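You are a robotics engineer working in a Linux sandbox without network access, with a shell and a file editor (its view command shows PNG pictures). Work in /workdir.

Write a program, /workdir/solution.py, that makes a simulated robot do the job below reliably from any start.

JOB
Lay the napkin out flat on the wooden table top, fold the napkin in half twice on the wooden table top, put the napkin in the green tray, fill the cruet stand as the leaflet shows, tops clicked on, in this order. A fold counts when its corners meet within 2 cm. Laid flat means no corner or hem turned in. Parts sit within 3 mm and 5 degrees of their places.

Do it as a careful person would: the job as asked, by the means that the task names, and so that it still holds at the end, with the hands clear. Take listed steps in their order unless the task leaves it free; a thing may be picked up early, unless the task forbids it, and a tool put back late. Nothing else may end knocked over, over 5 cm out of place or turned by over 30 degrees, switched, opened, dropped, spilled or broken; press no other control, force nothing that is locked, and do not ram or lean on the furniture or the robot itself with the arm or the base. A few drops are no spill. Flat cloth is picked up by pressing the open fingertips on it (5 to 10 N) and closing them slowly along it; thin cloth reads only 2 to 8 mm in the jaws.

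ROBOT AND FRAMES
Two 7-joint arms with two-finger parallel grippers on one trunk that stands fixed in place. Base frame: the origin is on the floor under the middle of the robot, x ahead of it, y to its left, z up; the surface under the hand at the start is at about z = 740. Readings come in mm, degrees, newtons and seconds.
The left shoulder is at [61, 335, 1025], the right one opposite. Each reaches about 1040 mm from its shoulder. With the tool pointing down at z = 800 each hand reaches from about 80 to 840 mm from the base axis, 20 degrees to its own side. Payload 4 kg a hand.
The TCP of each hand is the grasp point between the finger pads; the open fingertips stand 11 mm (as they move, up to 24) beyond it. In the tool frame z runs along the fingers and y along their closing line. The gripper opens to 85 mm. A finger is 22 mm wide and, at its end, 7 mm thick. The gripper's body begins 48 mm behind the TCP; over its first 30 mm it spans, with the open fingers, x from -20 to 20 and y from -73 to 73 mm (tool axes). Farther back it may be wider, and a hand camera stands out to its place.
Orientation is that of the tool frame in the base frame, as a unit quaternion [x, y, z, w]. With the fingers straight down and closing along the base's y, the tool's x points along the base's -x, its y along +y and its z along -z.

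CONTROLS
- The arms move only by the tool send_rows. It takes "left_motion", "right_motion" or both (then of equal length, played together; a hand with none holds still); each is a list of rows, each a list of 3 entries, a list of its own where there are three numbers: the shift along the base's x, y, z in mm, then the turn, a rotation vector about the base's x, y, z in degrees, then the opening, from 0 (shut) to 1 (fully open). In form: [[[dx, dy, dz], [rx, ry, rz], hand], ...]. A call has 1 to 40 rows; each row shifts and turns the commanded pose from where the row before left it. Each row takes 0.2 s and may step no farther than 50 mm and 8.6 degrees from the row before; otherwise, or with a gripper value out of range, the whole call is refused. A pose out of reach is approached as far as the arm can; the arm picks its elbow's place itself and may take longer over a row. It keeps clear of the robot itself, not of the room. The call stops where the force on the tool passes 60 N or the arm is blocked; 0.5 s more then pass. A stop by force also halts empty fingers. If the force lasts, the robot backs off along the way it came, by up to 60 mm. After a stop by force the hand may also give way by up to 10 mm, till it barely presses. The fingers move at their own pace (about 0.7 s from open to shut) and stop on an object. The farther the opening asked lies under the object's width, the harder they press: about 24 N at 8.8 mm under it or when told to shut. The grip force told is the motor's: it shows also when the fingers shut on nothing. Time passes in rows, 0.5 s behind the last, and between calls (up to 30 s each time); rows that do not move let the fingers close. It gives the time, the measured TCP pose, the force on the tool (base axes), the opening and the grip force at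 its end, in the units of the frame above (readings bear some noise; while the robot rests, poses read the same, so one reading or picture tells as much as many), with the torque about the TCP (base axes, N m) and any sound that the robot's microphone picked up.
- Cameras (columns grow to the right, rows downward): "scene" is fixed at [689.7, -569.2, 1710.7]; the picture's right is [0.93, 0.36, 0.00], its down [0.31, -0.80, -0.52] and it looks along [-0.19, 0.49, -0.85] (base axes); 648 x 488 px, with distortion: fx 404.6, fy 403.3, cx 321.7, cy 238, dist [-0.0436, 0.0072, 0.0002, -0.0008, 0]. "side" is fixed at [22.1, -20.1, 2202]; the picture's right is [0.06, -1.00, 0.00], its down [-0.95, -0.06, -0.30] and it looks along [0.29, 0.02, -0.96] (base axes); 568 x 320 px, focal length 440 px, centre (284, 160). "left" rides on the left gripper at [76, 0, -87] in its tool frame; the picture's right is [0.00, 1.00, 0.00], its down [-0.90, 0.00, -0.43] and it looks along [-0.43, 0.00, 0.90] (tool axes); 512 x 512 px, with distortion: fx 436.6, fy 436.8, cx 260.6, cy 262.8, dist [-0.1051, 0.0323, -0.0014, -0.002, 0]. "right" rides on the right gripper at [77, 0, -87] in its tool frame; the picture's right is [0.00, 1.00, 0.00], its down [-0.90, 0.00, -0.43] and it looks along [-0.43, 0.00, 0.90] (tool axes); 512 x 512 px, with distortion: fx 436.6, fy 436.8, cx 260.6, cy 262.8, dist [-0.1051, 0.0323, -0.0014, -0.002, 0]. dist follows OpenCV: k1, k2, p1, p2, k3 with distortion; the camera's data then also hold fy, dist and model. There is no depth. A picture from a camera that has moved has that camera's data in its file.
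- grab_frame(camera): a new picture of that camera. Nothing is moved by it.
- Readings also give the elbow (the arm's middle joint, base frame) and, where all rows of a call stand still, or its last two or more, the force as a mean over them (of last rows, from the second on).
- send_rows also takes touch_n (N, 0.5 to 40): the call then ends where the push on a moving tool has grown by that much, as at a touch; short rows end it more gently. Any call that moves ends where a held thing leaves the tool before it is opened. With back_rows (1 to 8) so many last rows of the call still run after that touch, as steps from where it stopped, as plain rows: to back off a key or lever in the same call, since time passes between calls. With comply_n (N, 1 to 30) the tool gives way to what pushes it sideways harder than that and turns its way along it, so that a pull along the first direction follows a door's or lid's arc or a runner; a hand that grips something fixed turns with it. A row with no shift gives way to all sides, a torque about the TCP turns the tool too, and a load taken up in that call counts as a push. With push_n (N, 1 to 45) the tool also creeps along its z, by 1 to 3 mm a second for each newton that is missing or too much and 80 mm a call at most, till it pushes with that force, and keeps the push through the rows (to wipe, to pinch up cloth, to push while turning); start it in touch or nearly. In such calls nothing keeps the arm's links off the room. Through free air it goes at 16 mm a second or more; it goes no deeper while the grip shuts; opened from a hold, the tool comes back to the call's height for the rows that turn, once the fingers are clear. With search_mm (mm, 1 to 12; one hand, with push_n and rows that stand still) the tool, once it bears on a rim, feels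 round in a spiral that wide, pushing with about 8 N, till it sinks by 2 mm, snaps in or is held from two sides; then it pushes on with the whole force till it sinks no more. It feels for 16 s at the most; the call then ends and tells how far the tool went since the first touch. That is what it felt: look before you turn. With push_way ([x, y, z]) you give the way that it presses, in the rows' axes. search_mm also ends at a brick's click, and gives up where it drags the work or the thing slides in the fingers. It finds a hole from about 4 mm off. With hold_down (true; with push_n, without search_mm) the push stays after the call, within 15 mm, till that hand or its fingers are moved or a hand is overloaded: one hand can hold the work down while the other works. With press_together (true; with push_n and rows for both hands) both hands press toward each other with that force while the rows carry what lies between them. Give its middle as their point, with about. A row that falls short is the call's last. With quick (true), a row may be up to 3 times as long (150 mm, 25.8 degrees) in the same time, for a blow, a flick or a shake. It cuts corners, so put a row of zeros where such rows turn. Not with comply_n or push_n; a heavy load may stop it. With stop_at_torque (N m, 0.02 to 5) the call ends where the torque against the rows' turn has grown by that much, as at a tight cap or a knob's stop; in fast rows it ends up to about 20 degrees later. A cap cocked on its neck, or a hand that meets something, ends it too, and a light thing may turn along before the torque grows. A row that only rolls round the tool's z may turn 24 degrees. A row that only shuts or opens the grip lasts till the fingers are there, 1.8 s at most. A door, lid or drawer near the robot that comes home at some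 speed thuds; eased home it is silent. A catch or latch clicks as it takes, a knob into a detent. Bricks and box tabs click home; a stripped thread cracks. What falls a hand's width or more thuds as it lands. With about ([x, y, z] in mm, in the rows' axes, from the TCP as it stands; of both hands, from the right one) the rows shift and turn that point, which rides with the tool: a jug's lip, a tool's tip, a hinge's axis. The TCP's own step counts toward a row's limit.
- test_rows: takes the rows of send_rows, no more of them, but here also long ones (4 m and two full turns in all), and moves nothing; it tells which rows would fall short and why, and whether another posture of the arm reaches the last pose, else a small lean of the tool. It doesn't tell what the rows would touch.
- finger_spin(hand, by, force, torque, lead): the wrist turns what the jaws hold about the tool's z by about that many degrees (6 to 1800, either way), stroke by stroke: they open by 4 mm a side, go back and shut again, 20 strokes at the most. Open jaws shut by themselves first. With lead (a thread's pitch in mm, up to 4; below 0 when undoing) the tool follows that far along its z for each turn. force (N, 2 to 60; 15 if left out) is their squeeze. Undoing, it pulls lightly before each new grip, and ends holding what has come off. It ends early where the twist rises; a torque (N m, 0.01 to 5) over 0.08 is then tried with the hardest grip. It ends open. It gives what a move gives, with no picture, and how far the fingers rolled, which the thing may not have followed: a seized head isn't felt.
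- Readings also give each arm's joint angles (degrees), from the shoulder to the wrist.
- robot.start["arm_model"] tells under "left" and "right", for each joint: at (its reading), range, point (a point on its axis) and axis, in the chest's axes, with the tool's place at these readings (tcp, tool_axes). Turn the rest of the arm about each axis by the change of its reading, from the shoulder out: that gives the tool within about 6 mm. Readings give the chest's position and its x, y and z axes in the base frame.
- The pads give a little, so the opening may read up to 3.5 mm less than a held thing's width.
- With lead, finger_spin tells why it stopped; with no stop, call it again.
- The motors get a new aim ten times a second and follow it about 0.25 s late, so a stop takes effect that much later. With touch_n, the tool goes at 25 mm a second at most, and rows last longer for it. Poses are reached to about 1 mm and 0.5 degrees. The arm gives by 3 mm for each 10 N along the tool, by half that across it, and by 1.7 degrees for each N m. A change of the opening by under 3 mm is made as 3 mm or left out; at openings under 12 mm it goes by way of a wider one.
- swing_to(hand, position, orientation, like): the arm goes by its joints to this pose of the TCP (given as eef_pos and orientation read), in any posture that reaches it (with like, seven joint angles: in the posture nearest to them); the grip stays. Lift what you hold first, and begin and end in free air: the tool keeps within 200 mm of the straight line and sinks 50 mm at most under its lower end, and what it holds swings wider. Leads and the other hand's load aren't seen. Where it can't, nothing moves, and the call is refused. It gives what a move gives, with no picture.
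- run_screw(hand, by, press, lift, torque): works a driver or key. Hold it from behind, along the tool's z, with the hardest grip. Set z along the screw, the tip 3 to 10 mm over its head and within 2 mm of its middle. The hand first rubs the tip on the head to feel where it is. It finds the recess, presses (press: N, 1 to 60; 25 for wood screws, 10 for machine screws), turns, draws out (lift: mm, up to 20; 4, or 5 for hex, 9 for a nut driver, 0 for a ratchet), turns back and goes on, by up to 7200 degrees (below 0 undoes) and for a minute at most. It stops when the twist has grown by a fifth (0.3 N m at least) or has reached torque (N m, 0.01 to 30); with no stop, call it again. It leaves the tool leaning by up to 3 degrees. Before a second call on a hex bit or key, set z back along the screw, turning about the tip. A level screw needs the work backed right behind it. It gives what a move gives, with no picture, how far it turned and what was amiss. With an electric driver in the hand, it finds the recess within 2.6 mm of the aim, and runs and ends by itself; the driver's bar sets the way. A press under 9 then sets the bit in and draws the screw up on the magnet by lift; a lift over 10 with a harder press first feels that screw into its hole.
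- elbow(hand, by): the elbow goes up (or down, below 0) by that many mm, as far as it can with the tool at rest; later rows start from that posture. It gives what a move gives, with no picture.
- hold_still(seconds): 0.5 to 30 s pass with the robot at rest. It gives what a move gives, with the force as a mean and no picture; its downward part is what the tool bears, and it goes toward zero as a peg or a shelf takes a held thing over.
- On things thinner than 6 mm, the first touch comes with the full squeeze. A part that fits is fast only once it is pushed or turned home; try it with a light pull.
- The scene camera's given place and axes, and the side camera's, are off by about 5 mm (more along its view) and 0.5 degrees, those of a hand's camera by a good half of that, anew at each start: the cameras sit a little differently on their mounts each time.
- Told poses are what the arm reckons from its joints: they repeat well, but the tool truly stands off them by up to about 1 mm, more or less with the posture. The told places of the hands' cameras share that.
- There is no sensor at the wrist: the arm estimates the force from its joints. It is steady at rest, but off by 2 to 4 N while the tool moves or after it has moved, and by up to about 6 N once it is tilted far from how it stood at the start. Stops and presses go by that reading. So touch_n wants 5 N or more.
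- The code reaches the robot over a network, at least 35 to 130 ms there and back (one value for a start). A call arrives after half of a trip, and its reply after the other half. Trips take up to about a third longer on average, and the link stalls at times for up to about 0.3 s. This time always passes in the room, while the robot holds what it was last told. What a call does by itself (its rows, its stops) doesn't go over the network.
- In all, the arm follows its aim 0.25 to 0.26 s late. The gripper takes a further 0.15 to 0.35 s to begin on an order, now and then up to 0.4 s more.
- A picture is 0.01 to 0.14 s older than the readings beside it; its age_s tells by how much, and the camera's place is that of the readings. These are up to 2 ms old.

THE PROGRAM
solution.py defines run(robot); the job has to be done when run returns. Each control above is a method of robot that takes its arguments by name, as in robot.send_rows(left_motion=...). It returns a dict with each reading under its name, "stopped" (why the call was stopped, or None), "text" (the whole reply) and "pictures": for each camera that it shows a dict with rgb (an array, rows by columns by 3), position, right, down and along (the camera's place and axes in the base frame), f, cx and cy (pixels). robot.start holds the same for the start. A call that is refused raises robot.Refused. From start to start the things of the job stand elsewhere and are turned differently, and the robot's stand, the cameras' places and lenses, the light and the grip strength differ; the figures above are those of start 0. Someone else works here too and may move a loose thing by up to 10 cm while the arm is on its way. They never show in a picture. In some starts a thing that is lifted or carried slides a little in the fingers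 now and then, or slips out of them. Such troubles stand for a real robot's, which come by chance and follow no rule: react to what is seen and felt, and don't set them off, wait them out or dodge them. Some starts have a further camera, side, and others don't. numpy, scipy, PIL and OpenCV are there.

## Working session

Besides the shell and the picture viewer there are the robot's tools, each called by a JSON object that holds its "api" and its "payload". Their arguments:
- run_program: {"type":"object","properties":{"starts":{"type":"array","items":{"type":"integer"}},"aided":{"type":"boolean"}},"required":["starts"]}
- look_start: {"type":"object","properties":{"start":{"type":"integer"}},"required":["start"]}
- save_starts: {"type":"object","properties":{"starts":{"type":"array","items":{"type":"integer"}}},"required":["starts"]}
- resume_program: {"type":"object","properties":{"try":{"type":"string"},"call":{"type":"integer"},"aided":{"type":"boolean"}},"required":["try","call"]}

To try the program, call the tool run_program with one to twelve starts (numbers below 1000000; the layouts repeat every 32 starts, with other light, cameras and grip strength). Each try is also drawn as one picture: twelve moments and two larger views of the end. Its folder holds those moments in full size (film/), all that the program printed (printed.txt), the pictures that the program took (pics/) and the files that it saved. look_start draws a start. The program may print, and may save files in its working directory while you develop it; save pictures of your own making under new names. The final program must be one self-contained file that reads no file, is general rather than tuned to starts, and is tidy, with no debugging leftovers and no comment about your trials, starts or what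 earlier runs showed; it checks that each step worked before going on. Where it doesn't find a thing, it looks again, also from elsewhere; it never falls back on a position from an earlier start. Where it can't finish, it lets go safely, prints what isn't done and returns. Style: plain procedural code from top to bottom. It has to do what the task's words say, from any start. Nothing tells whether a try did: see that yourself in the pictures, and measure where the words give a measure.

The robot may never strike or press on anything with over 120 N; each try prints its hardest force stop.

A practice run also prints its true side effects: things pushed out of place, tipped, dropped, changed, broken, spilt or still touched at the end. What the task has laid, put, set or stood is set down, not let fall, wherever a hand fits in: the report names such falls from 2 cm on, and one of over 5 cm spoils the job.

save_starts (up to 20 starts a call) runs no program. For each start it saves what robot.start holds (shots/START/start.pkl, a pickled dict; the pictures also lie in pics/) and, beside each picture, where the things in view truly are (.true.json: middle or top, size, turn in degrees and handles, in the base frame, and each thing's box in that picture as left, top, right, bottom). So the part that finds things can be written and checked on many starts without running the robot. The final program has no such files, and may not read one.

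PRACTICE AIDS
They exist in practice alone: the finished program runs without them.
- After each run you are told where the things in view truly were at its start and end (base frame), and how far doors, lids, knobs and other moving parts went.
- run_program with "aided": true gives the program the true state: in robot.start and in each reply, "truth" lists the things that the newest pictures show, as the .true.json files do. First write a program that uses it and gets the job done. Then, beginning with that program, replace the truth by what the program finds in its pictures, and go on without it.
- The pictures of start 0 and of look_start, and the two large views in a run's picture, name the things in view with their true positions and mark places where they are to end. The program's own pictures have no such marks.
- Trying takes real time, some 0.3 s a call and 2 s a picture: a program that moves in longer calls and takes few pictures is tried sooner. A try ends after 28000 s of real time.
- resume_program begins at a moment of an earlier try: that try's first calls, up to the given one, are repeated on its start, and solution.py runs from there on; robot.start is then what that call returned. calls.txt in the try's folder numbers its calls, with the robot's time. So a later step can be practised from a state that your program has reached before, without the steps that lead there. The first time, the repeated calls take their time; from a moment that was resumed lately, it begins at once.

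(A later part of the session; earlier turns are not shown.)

```bash
cd /workdir && cat dev/p7_napkin.py
```

```text
# ---------------------------------------------------------------- handling the napkin

SIDE = {"left": 1, "right": -1}
FINGERS = 24.0
# Where the fingers pinch a corner: along the hem between the hands, and in from it.
CORNER_PINCH = [37.0, 15.0]
PINCH_WIDTH = 44
# The corners of a fold have to lie closer together than this, as the outline shows them.
CORNERS_MEET = 18.0
# How the flap's hinge runs to the hem when the strip's end is stood up, and the least that the jaws read on two layers.
FLAP_ANGLE, TWO_LAYERS = 60.0, 1.4
MOST_PASSES, MOST_FOLDS = 20, 8


def near_edge():
    return state["board"]["foot"][0] + TABLE_MIDDLE[0] - TABLE_SIZE[0] / 2


def work_middle():
    """The middle of the free strip between the board, the tray, the leaflet and the table's near edge."""
    board, tray = state["board"]["foot"], state["tray"]
    tray_side = tray["foot"][1] - TRAY[0] / np.sqrt(2) * np.cos(np.radians(abs(wrap(tray["yaw"], 90)) - 45))
    y = (board[1] + BOARD[1] / 2 + tray_side) / 2
    x = max(470.0, near_edge() + NAPKIN / 2 + 55)
    far_hem = np.array([(NAPKIN / 2 + 40, side * NAPKIN / 2, TABLE) for side in (1, -1)])
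    while local(state["leaflet"], far_hem + [x, y, 0])[:, 0].max() > 0:
        x -= 4
    return np.array([x, y])


def see_napkin(place, z=TABLE + 1):
    """The whole napkin as the left camera sees it from above; it is searched for if it is not at the place."""
    if distance(position("right"), REST["right"]) > 5:
        rest("right")
    elsewhere = [work_middle() + offset for offset in ((0, 0), (0, 300), (0, -200))]
    for _ in range(7):
        picture = view_from("left", place - [45, 0], 520, 0.0)
        shape = napkin_shape([picture], place, z)
        if shape is None:
            place = elsewhere[0]
            elsewhere = elsewhere[1:] + [place]
            continue
        shape["picture"] = picture
        middle = (shape["outline"].min(0) + shape["outline"].max(0)) / 2
        around = np.c_[shape["outline"], 0 * shape["outline"][:, 0] + z][:, None] + np.mgrid[-9:10:18, -9:10:18, :1].reshape(3, -1).T
        if distance(middle, place) < 25 or distance(middle, place) < 90 and sample(picture["clear"], project(picture, around)).min() > 0.5:
            return shape
        place = middle
    raise Unfinished("the napkin was not found")


def tip_pose(hand, tip, yaw, pitch=0.0, roll=0.0, fingers=FINGERS):
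    """The pose with the fingertips' lowest edge at a point, leaning as much more as the arm's reach asks."""
    way = outward = direction(bearing(hand, tip))
    if abs(direction(yaw) @ outward) > 0.6 and tip[2] < TABLE + 40:
        way = direction(yaw)
    elif tip[0] < 420 and tip[2] > TABLE + 120 and distance(tip, SHOULDER[hand]) < 520:
        way = direction(0)
    for more in sorted(range(-48, 49, 2), key=abs) + [0]:
        axes = tool_axes(yaw, direction(yaw) * pitch + direction(yaw + 90) * roll + way * more)
        point = tip - axes[:, 2] * fingers + UP * 11 * abs(axes[2, 0])
        if wrist_in_range(hand, point, axes):
            break
    return point, axes


def pair_at(middle, z, angle, span, turns, fingers=FINGERS, lag=0.0):
    """Poses of both hands, `span` apart on a line that runs toward the left one; turns are (yaw off the line, pitch, roll).

    The right hand keeps `lag` nearer to the cloth's free end: lower while it hangs, behind once it lies.
    """
    lower = np.clip(z - TABLE - 6, 0, lag)
    offsets = {"left": np.zeros(3), "right": -at_height(direction(angle - 90) * (lag - lower), lower)}
    return {hand: tip_pose(hand, at_height(middle + direction(angle) * SIDE[hand] * span / 2, z) + offsets[hand],
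                           angle + turns[hand][0], *turns[hand][1:], fingers=fingers) for hand in turns}


def gap_between(poses, width):
    balls = hand_balls(width)
    left, right = (poses[hand][0] + balls[:, :3] @ poses[hand][1].T for hand in HANDS)
    return float((np.linalg.norm(left[:, None] - right, axis=2) - balls[:, 3] - balls[:, 3:]).min())


def strain(hand, pose, width):
    """How awkward a pose is for an arm: its lean, its wrist's turn and how near it comes to things."""
    yaw, lean = yaw_and_lean(pose[1])
    swing = abs(wrap(yaw - bearing(hand, pose[0])))
    return (np.linalg.norm(lean) / 12 + max(swing - 130, 0) ** 2 / 150 + max(5 - hand_room([pose], width), 0)
            + 50 * (not wrist_in_range(hand, *pose)))


def plan_pair(stages, span, yaws, width, roll=0.0):
    """The least awkward turns for both hands through stages (middle, z, angle), the first of them on the cloth, and their cost."""
    options = {hand: [] for hand in HANDS}
    for hand in HANDS:
        for yaw in yaws[hand]:
            for pitch in range(-24, 25, 6):
                turns = (yaw, pitch, roll * np.sin(np.radians(yaw + 90)))
                poses = [pair_at(*stage, span, {hand: turns})[hand] for stage in stages]
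                askew = abs(poses[0][1][2, 1]) * 57 - abs(roll)
                cost = np.mean([strain(hand, pose, width * (pose is poses[0])) for pose in poses]) + abs(askew)
                options[hand].append((cost, turns, poses))
    plans = [(left[0] + right[0] + max(38 - min(gap_between(dict(zip(HANDS, poses)), width) for poses in zip(left[2], right[2])), 0) / 4,
              {"left": left[1], "right": right[1]}) for left in options["left"] for right in options["right"]]
    return min(plans, key=lambda plan: plan[0])


def come_over(poses, width, height):
    """Brings the hands to a height over poses, round each other and the things. False if the arms cannot get there."""
    over = {hand: (point + UP * height, axes) for hand, (point, axes) in poses.items()}
    ways = []
    for hand in poses:
        state["grip"][hand] = width
        raise_elbow(hand)
    for level, aside in ((0, 0), (910, 0), (910, 70), (910, 150), (980, 150), (980, 240)):
        stops = [{hand: eased(hand, at_height(point + [0, SIDE[hand] * aside, 0], max(point[2], level)), axes)
                  for hand, (point, axes) in ends.items()}
                 for ends in ({hand: (position(hand), orientation(hand)) for hand in poses}, over)]
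        paths = route(stops + [over], 42)
        room = min(hand_room(path, width) for path in paths.values())
        if len(poses) == 2:
            room = min(room, *(gap_between(dict(zip(paths, both)), width) - 30 for both in zip(*paths.values())))
        ways.append((-min(room, 12) // 3, len(ways), paths))
    for _, _, paths in sorted(ways):
        if in_reach({hand: paths[hand] + [poses[hand]] for hand in poses}):
            return not follow(paths)
    return False


def holding(hands=HANDS):
    return all(opening(hand) > 0.7 for hand in hands)


def clear_off(hands=HANDS):
    """Opens the fingers a little and lifts them off the cloth."""
    set_grip(hands, [12, 24])
    follow(path_to({hand: eased(hand, position(hand) + UP * 90, orientation(hand)) for hand in hands}, 25))


def slide_fingers(ways, widths, force):
    """Takes pressed fingers through openings while each hand moves its way by half of the change, so one finger stays put."""
    start = state["grip"][next(iter(ways))]
    steps = np.abs(np.diff([start, *widths])) / 2
    state["grip"].update({hand: float(widths[-1]) for hand in ways})
    send({f"{hand}_motion": [[[*(way * step).tolist(), 0.0], [0.0, 0.0, 0.0], float(width) / FULL_OPENING]
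                             for step, width in zip(steps, widths)] for hand, way in ways.items()}, push_n=force)


def pinch_up(poses, width, way=np.zeros(2), force=8):
    """Presses the open fingertips on the cloth under them and closes them along it."""
    hands = list(poses)
    follow(path_to({hand: (point - axes[:, 2] * 6, axes) for hand, (point, axes) in poses.items()}, 8), touch_n=12)
    set_grip(hands, [width] * (force - 1), push_n=force)
    slide_fingers({hand: way for hand in hands}, np.linspace(width, 0, 6)[1:], force - 1)
    shift(hands, UP * 12, 10)


def pinch(poses, width, way=np.zeros(2)):
    """Pinches the cloth at the poses. True if each hand then holds it; if not, all have let go."""
    if not come_over(poses, width, 50):
        return False
    pinch_up(poses, width, way)
    held = holding(poses)
    if not held:
        clear_off(list(poses))
    return held


def lay_down(start, end, floor, hang, angle, span, turns, lag=0.0):
    """Lowers hanging cloth along a curve that brushes its hem back on the table and keeps it drawn out behind the hands."""
    shares = np.linspace(0, 1, int(distance(start, end) / 13))
    heights = floor + 6 + hang * (1 - shares ** 1.6) + 24 * np.maximum(1 - shares / 0.2, 0) ** 2
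    stops = [pair_at(start + (end - start) * share, z, angle, span, turns, lag=lag) for share, z in zip(shares, heights)]
    follow(route(stops[:1], 20))
    if follow(route(stops[1:])):
        follow(route(stops[-1:], 15), touch_n=15)


def plain_spots(shape):
    """Places on the napkin where both fingertips land on cloth, with room for the hand."""
    cells = shape["cells"][shape["depth"] >= min(26, 0.7 * shape["depth"].max())][::7]
    room = room_at(np.c_[cells, np.zeros(len(cells)) + TABLE + 10], ["tray"])
    return cells[room >= min(50, room.max())]


def outermost_spots(shape):
    spots = plain_spots(shape)
    return np.unique(spots[np.argmax(spots @ direction(np.arange(0, 360, 30)), axis=0)], axis=0)


def fetch_napkin(shape, aside=0.0):
    """Lifts the napkin by one end off whatever it lies on and lays it lengthwise in the free strip."""
    middle, ways = work_middle() + [0, aside], []
    for spot in outermost_spots(shape):
        in_tray = np.abs(local(state["tray"], at_height(spot, 0))[:2]).max() < TRAY[0] / 2
        tip = at_height(spot, floor_at(spot) + 5 * in_tray)
        outward = distance(spot, shape["cells"].mean(0)) / 20 + state["random"].normal()
        ways += [(strain(hand, tip_pose(hand, tip, yaw), 44) + (hand == "right") + abs(yaw) / 200 - outward, hand, tip, yaw)
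                 for hand in HANDS for yaw in range(-90, 91, 30)]
    _, hand, tip, yaw = min(ways, key=lambda way: way[0])
    state["dropped"] = []
    if hand == "right":
        rest("left")
    if pinch({hand: tip_pose(hand, tip, yaw)}, 44):
        turns, start, end = {hand: (0.0, 0.0, 0.0)}, middle + [165, 0], np.array([max(middle[0] - 180, 290), middle[1]])
        lifted = tip[:2] + (shape["cells"].mean(0) - tip[:2]) * 0.6
        follow(route([{hand: tip_pose(hand, at_height(lifted, TABLE + 370), yaw)}, pair_at(start, TABLE + 370, 0, 0, turns)], 35))
        lay_down(start, end, TABLE + 6, 345, 0, 0, turns)
        clear_off([hand])


def corner_hold(corner, hem):
    along, inward = corner["hems"][hem], corner["hems"][1 - hem]
    return {"point": corner["point"] + along * CORNER_PINCH[0] + inward * CORNER_PINCH[1], "along": along, "inward": inward,
            "corner": corner}


def known_corners(shape):
    """The napkin's own corners in view. One that a hand has just set down is crumpled, but known from before."""
    corners = true_corners(shape)
    for place, earlier in state["dropped"]:
        corner = min(corners, key=lambda corner: distance(corner["point"], place), default=None)
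        if corner and distance(corner["point"], place) < 32 and earlier["score"] > corner["score"]:
            corner.update(red=earlier["red"], score=max(corner["score"], earlier["score"] - 0.08))
    return sorted((corner for corner in corners if corner["score"] > 0.27), key=lambda corner: -corner["score"])[:5]


def ways_to_hold(shape):
    """Pairs of places to lift the napkin by, with their worth: best are two of its corners that share a hem."""
    corners, spots = known_corners(shape), [{"point": spot} for spot in outermost_spots(shape)]
    ways = [(distance(first["point"], second["point"]) / 900, first, second) for index, first in enumerate(spots) for second in spots[:index]]
    for index, first in enumerate(corners):
        for spot in spots:
            hem = int(np.argmax(first["hems"] @ (spot["point"] - first["point"])))
            ways.append((first["score"] - 0.3 + first["hems"][hem] @ (spot["point"] - first["point"]) / 800, corner_hold(first, hem), spot))
        for second in corners[:index]:
            between = second["point"] - first["point"]
            for mine, its in ((0, 1), (1, 0), (0, 0), (1, 1)):
                stripes_fit = first["red"][mine] == second["red"][its] and first["red"][1 - mine] != second["red"][1 - its]
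                facing = (first["hems"][mine] - second["hems"][its]) @ unit(between) / 2
                straight = facing > 0.93 and np.linalg.norm(between) > 255
                if np.linalg.norm(between) < NAPKIN + 12 and (stripes_fit or straight):
                    worth = first["score"] + second["score"] + (0.3 + open_share(shape) ** 2) * facing + 0.2 * (mine != its) - 0.4 * (not stripes_fit) - 0.3
                    ways.append((worth, corner_hold(first, mine), corner_hold(second, its)))
    return [way for way in ways if distance(way[1]["point"], way[2]["point"]) > 135]


def plan_spreading(left, right):
    """How the hands pinch at two places and which way they then draw the napkin out, and the cost of it."""
    between = left["point"] - right["point"]
    plan = {"middle": (left["point"] + right["point"]) / 2, "angle": heading(between), "span": np.linalg.norm(between), "off": {},
            "holds": {"left": left, "right": right}}
    yaws, bulk = {}, 0.0
    for hand, hold in zip(HANDS, (left, right)):
        along = hold.get("along", -SIDE[hand] * unit(between))
        swing = wrap(heading(along) + SIDE[hand] * 90 - bearing(hand, hold["point"]))
        plan["off"][hand] = np.clip(swing, -135, 135) - swing
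        yaws[hand] = [bearing(hand, hold["point"]) + np.clip(swing, -135, 135) - plan["angle"]]
        bulk += hold.get("inward", np.zeros(2)) @ direction(heading(along) + SIDE[hand] * 90)
    plan["way"] = 1 if bulk < -0.5 else -1
    plan["z"] = max(floor_at(left["point"]), floor_at(right["point"]))
    cost, plan["turns"] = plan_pair([(plan["middle"], plan["z"], plan["angle"])], plan["span"], yaws, PINCH_WIDTH)
    crossed = max(abs(wrap(plan["angle"] - 90)) - 95, 0)
    return cost + sum(map(abs, plan["off"].values())) / 12 + crossed / 8 + 2 * (plan["way"] < 0), plan


def choose_holds(shape, boldness):
    """The best plan to spread the napkin, or None; the bolder, the more of a chance the lesser ones get."""
    ways = [(worth + boldness * state["random"].normal(), first, second) for worth, first, second in ways_to_hold(shape)]
    plans = []
    for worth, first, second in sorted(ways, key=lambda way: -way[0])[:24]:
        for holds in ((first, second), (second, first)):
            if holds[0]["point"][1] > holds[1]["point"][1] - 90 and all(cost > -worth for cost, _ in plans):
                cost, plan = plan_spreading(*holds)
                plans += [(cost / 15 - worth, plan)] * int(cost < 14)
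    return min(plans, key=lambda entry: entry[0])[1] if plans else None


def spread(plan):
    """Lifts the napkin by two places, draws it taut and lays it down again. False if the hands found no hold."""
    span, turns, way = plan["span"], plan["turns"], plan["way"]
    if not pinch(pair_at(plan["middle"], plan["z"], plan["angle"], span, turns), PINCH_WIDTH):
        return False
    (x, y), angle = work_middle(), 90 + wrap(plan["angle"] - 90)
    end = x + NAPKIN / 2 - CORNER_PINCH[1] if way > 0 else max(near_edge() + 34, 245)
    start = max(end - 390, 235) if way > 0 else min(end + 390, x + NAPKIN / 2 + 5)
    start, end = np.array([start, y]), np.array([end, y])
    level = {hand: np.array([plan["off"][hand] - 90, 0.0, 0.0]) for hand in HANDS}
    stops = [pair_at(plan["middle"], TABLE + 110, angle, span - 12, turns)]
    for share in (0.25, 0.5, 0.75, 1.0):
        blend = {hand: level[hand] + (1 - share) * (turns[hand] + np.array([plan["angle"] - angle, 0, 0]) - level[hand]) for hand in HANDS}
        stops.append(pair_at(plan["middle"] + ([x, y] - plan["middle"]) * share, TABLE + min(110 + 330 * share, 335),
                             angle + (90 - angle) * share, min(span - 12, span + (205 - span) * share), blend))
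    follow(route(stops, 35))
    tips = [position(hand) + orientation(hand)[:, 2] * FINGERS for hand in HANDS]
    wide = np.arange(3.0, (276 - distance(*tips)) / 2, 3.0)
    if len(wide) and holding():
        follow({hand: [(position(hand) + [0, SIDE[hand] * step, 0], orientation(hand)) for step in wide] for hand in HANDS}, touch_n=6)
    span = distance(*(position(hand) + orientation(hand)[:, 2] * FINGERS for hand in HANDS)) - 4
    lay_down(start, end, TABLE, 284, 90, span, level)
    if span < 255:
        set_grip(HANDS, [0] * 4, push_n=4)
        slide_fingers({hand: np.array([0.0, SIDE[hand]]) for hand in HANDS}, [13, 28, *[PINCH_WIDTH] * 3], 4)
    clear_off()
    state["dropped"] = [(end + [way * CORNER_PINCH[1], SIDE[hand] * (span / 2 + 40)], hold["corner"])
                        for hand, hold in plan["holds"].items() if "corner" in hold]
    return True


def both_ways(stages, span, yaws, width, roll=0.0):
    """The better of the two ways to share out the ends of a line: its cost, stages and turns."""
    plans = []
    for flip in (0, 180):
        turned = [(middle, z, angle + flip) for middle, z, angle in stages]
        crossed = max(abs(wrap(turned[0][2] - 90)) - 95, 0)
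        if crossed < 45:
            cost, turns = plan_pair(turned, span, dict.fromkeys(HANDS, yaws), width, roll * (1 - flip / 90))
            plans.append((cost + crossed / 8, turned, turns))
    return min(plans, key=lambda plan: plan[0])


def smooth(shape, corners):
    """Draws ridges out of the spread napkin with the open fingertips of both hands, wherever it lies too narrow."""
    pulls = 0
    for first, second, third, fourth in (corners, np.roll(corners, -1, axis=0)):
        for share in (0.18, 0.82):
            ends = [shape["outline"][np.argmin(np.linalg.norm(shape["outline"] - a - (b - a) * share, axis=1))]
                    for a, b in ((fourth, third), (first, second))]
            width, middle = distance(*ends), np.mean(ends, axis=0)
            if width > NAPKIN - 7:
                continue
            _, ((_, _, angle),), turns = both_ways([(middle, TABLE, heading(ends[0] - ends[1]))], width - 64, (0, 180), FULL_OPENING)
            over, on = (pair_at(middle, TABLE + up, angle, width - 2 * inset, turns, fingertip_reach(FULL_OPENING))
                        for up, inset in ((20, 32), (4, 12)))
            if come_over(over, FULL_OPENING, 25):
                follow(route([over, on], 10))
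                set_grip(HANDS, [FULL_OPENING] * 4, push_n=5)
                step = at_height(direction(angle), 0) * (NAPKIN + 4 - width) / 10
                follow({hand: [(position(hand) + SIDE[hand] * step * count, orientation(hand)) for count in range(1, 6)] for hand in HANDS}, push_n=4)
                shift(HANDS, UP * 45, 25)
                pulls += 1
    return pulls


def on_free_wood(shape):
    line = np.c_[shape["outline"], np.zeros(len(shape["outline"])) + TABLE]
    return board_distance(line[:, :2]).min() > -1 and room_at(line).min() > -3


def lay_flat():
    """Works on the napkin until it lies flat on the wood: it is smoothed while that helps, and else spread anew."""
    state["dropped"] = []
    before = misses = passes = 0
    while passes < MOST_PASSES:
        shape = see_napkin(work_middle())
        corners, sides, stray = as_rectangle(shape)
        share = open_share(shape)
        if before + 0.015 < share < 0.975 and sides.min() > NAPKIN - 60 and stray < 30 and smooth(shape, corners):
            before = share
            continue
        if share > 0.955 and nothing_turned_in(shape) and on_free_wood(shape):
            return shape
        before, passes = 0, passes + 1
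        plan = misses < 2 and choose_holds(shape, 0.04 * min(passes - 1, 4) + 0.12 * misses)
        if plan:
            misses = 0 if spread(plan) else misses + 1
        else:
            fetch_napkin(shape)
            misses = 0
    raise Unfinished("the napkin could not be laid flat")


def folded_to(shape, length, width):
    """Whether the napkin's outline has the size that even layers give."""
    _, sides, stray = as_rectangle(shape)
    excess = np.sort(sides) - [width, width, length, length]
    return stray < 15 and excess.min() > -16 and excess.max() < 14


def corners_meet(shape, loose=0):
    """Whether the twice folded napkin has its corners together. Those that lie apart jut from the outline as steps."""
    corners = np.roll(as_rectangle(shape)[0], -loose, axis=0)
    line = shape["outline"][np.linalg.norm(shape["outline"] - corners[0], axis=1) < 60]
    steps = line[np.argmax(line @ direction(heading(corners[0] - corners[2]) + np.array([-31, 31])), axis=0)] if len(line) else corners[:2]
    return folded_to(shape, NAPKIN / 2, NAPKIN / 2) and distance(*steps) < CORNERS_MEET


def leaning(hand, tip, yaw, lean):
    """The pose with the fingertips at a point and as much of a lean as the arm's reach allows."""
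    for share in np.linspace(1, 0, 13):
        axes = tool_axes(yaw, lean * share)
        if wrist_in_range(hand, tip - axes[:, 2] * FINGERS, axes):
            return tip - axes[:, 2] * FINGERS, axes
    return tip_pose(hand, tip, yaw)


def fingertips(hand):
    return position(hand) + orientation(hand)[:, 2] * FINGERS


def fold_first(shape):
    """Lifts the flat napkin by its midline and lays it down toward the left, so that the halves lie on each other.

    The left hand keeps hold of the crease's far end. Returns the strip's corners and that hand's pitch on the cloth, or None.
    """
    middle, corners = work_middle(), as_rectangle(shape)[0]
    far, near = (hem_middle(shape["picture"], *corners[pair]) for pair in ([1, 2], [3, 0]))
    centre, span, angle = (far + near) / 2, distance(far, near) - 32, heading(far - near)
    start, end = middle - [0, 145], middle + [0, 120]
    stages = [(centre, TABLE, angle), (start, TABLE + 165, 0), (end, TABLE, 0)]
    _, turns = plan_pair(stages, span, {"left": (0,), "right": (0, 180)}, 38)
    if not pinch(pair_at(*stages[0], span, turns), 38):
        return None
    pitch = yaw_and_lean(orientation("left"))[1] @ direction(angle)
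    follow(route([pair_at(centre - [0, 30], TABLE + 170, angle, span, turns)], 20))
    lay_down(start, end, TABLE, 135, 0, span * 1.02, turns)
    clear_off(["right"])
    move("right", *tip_pose("right", at_height(middle - [60, 130], TABLE + 200), 0))
    strip = napkin_shape([view_from("right", middle - [70, 40], 470, 0.0)], middle + [0, 60])
    if strip and holding(["left"]):
        strip["outline"] = strip["outline"][np.linalg.norm(strip["outline"] - fingertips("left")[:2], axis=1) > 45]
        corners, sides, _ = as_rectangle(strip)
        if np.abs(sides - [NAPKIN, NAPKIN / 2] * 2).max() < 14:
            return corners, pitch
    clear_off(["left"])
    return None


def take_loose_corners(angle, pitch):
    """The left hand stands the strip's far end up as a flap, and the right hand takes both of its loose corners by their faces."""
    hinge, outward, held = direction(angle + 180 - FLAP_ANGLE), direction(angle + 90 - FLAP_ANGLE), fingertips("left")[:2]
    yaw, height = angle - FLAP_ANGLE, 97.0
    foot = held - outward * height
    stops = [{"left": leaning("left", at_height(foot + outward * height * direction(90 * share)[0], TABLE + 6 + height * direction(90 * share)[1]),
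                              angle - FLAP_ANGLE * share, -hinge * (FLAP_ANGLE + pitch) * share)} for share in (1 / 3, 2 / 3, 1)]
    flap = stops[-1]["left"][1] @ turn([0, -pitch, 0])
    point, axes = leaning("right", at_height(foot, TABLE + 6 + height) + flap @ [-10, -8, 122], yaw, hinge * 25)
    state["grip"]["right"] = 60
    if travel("right", *eased("right", point - axes[:, 2] * 70 + UP * 40, axes)):
        return False
    follow(route(stops, 15))
    for deeper in (0, 8):
        follow(route([{"right": (point + axes[:, 2] * depth, axes)} for depth in (-50, deeper)], 15))
        set_grip(["right"], [40, 20, 10, 0, 0])
        if opening("right") > TWO_LAYERS:
            return True
        set_grip(["right"], [60])
    return False


def fold_second(corners, pitch):
    """Carries the strip's far end over to its near end, along a line that neither drags the lower half nor rolls the crease."""
    angle = heading(corners[1] - corners[0])
    along, across = direction(angle), direction(angle + 90)
    if take_loose_corners(angle, pitch):
        span = np.linalg.norm(fingertips("left") - fingertips("right")) - 2
        stops = []
        for far, z, yaw, outward, back in ((150, 138, -90, 58, 0), (90, 78, -130, 50, 18), (29, 17, -165, 38, 35), (14, 11, -170, 35, 35)):
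            right = at_height(corners[0] + along * far + across * 19, TABLE + z)
            stops.append({"left": leaning("left", right + at_height(across * span - along * 3, 0), angle + yaw, -across * outward),
                          "right": leaning("right", right, angle - 90, along * back + across * outward / 6)})
        follow(route(stops, 16))
    set_grip(HANDS, [8, 14])
    follow(path_to({hand: (position(hand) - orientation(hand)[:, 2] * 35, orientation(hand)) for hand in HANDS}, 10))
    clear_off()
    for hand in HANDS:
        rest(hand)
    return see_napkin(corners[0] + (along + across) * NAPKIN / 4)


def locate_tray():
    """Fixes the tray's place from above; it is looked for from farther off if it is not where it was."""
    for away, reach in ((490, 30), (600, 150), (660, 150)):
        near = state["tray"]["foot"][:2]
        tray = find_patch([view_from("left", near, away, 0.0)], "tray", TRAY, TABLE + TRAY[2] - 2, near, reach, range(-45, 45, 5))
        if tray["score"] > 0.45:
            state["tray"] = tray
            return
    raise Unfinished("the tray was not found")


def slide_to_tray(shape):
    """Slides the folded napkin under pressing fingertips until its last crease faces the tray."""
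    corners, square = as_rectangle(shape)[0], wrap(state["tray"]["yaw"], 90)
    goal = state["tray"]["foot"][:2] - direction(square + 90) * 240
    goal[0] = max(goal[0], near_edge() + 110)
    angle = square + 180 - heading(corners[2] - corners[1])
    start, end = (tip_pose("left", at_height(place, TABLE + 14), yaw, fingers=fingertip_reach(FULL_OPENING))
                  for place, yaw in ((corners.mean(0), -angle / 2), (goal, angle / 2)))
    if come_over({"left": start}, FULL_OPENING, 20):
        move("left", *start, speed=10)
        set_grip(["left"], [FULL_OPENING] * 6, push_n=5)
        move("left", at_height(end[0], position("left")[2]), end[1], speed=12, push_n=5)
        shift(["left"], UP * 60, 25)
    return see_napkin(goal)


def put_in_tray(shape):
    """Takes the crease with one finger of each hand on the napkin and one beyond it, and draws it in low over the rim."""
    corners, square, width = as_rectangle(shape)[0], wrap(state["tray"]["yaw"], 90), 58
    angle, span = heading(corners[2] - corners[3]), distance(corners[2], corners[3]) - 40
    ahead, crease = direction(angle + 90), corners[2:].mean(0)
    stages = [(crease - ahead * 13, TABLE + 3, angle), (crease - ahead * 35, TABLE + 45, angle)]
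    stages += [(state["tray"]["foot"][:2] + direction(square + 90) * far, TABLE + z, square) for far, z in ((-140, 58), (-40, 58), (58, 14))]
    _, turns = plan_pair(stages, span, dict.fromkeys(HANDS, (0, 180)), width, -1.5)
    if not pinch(pair_at(*stages[0], span, turns), width, -ahead):
        return see_napkin(corners.mean(0))
    follow(route([pair_at(*stage, span, turns) for stage in stages[1:]], 14))
    clear_off()
    return see_napkin(state["tray"]["foot"][:2], TABLE + 9)


def in_tray(shape):
    line = np.c_[shape["outline"], np.zeros(len(shape["outline"]))]
    return np.abs(local(state["tray"], line)[:, :2]).max() < TRAY[0] / 2 - 6


def uncover_stand():
    """Takes the napkin off the stand, if it lies on it."""
    for _ in range(3):
        shape = see_napkin(work_middle() - [0, 60])
        if "stand" in state:
            top = state["stand"]["foot"] + np.mgrid[-55:56:5, -55:56:5, 26:27].reshape(3, -1).T @ turn([0, 0, -state["stand"]["yaw"]])
            if sample(softened(shape["picture"], "red", 1.0), project(shape["picture"], top)).mean() < 0.04:
                return
        fetch_napkin(shape, 70)
        rest("left")
        survey(["stand"])


def do_napkin():
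    """A fold whose corners do not meet is shaken out and made anew."""
    for _ in range(MOST_FOLDS):
        strip = fold_first(lay_flat())
        if not strip:
            continue
        shape = fold_second(*strip)
        for _ in range(3):
            if corners_meet(shape):
                locate_tray()
                shape = put_in_tray(see_napkin(shape["cells"].mean(0)))
                if in_tray(shape) and corners_meet(shape, 1):
                    return
    raise Unfinished("the napkin could not be folded neatly and put in the tray")
```

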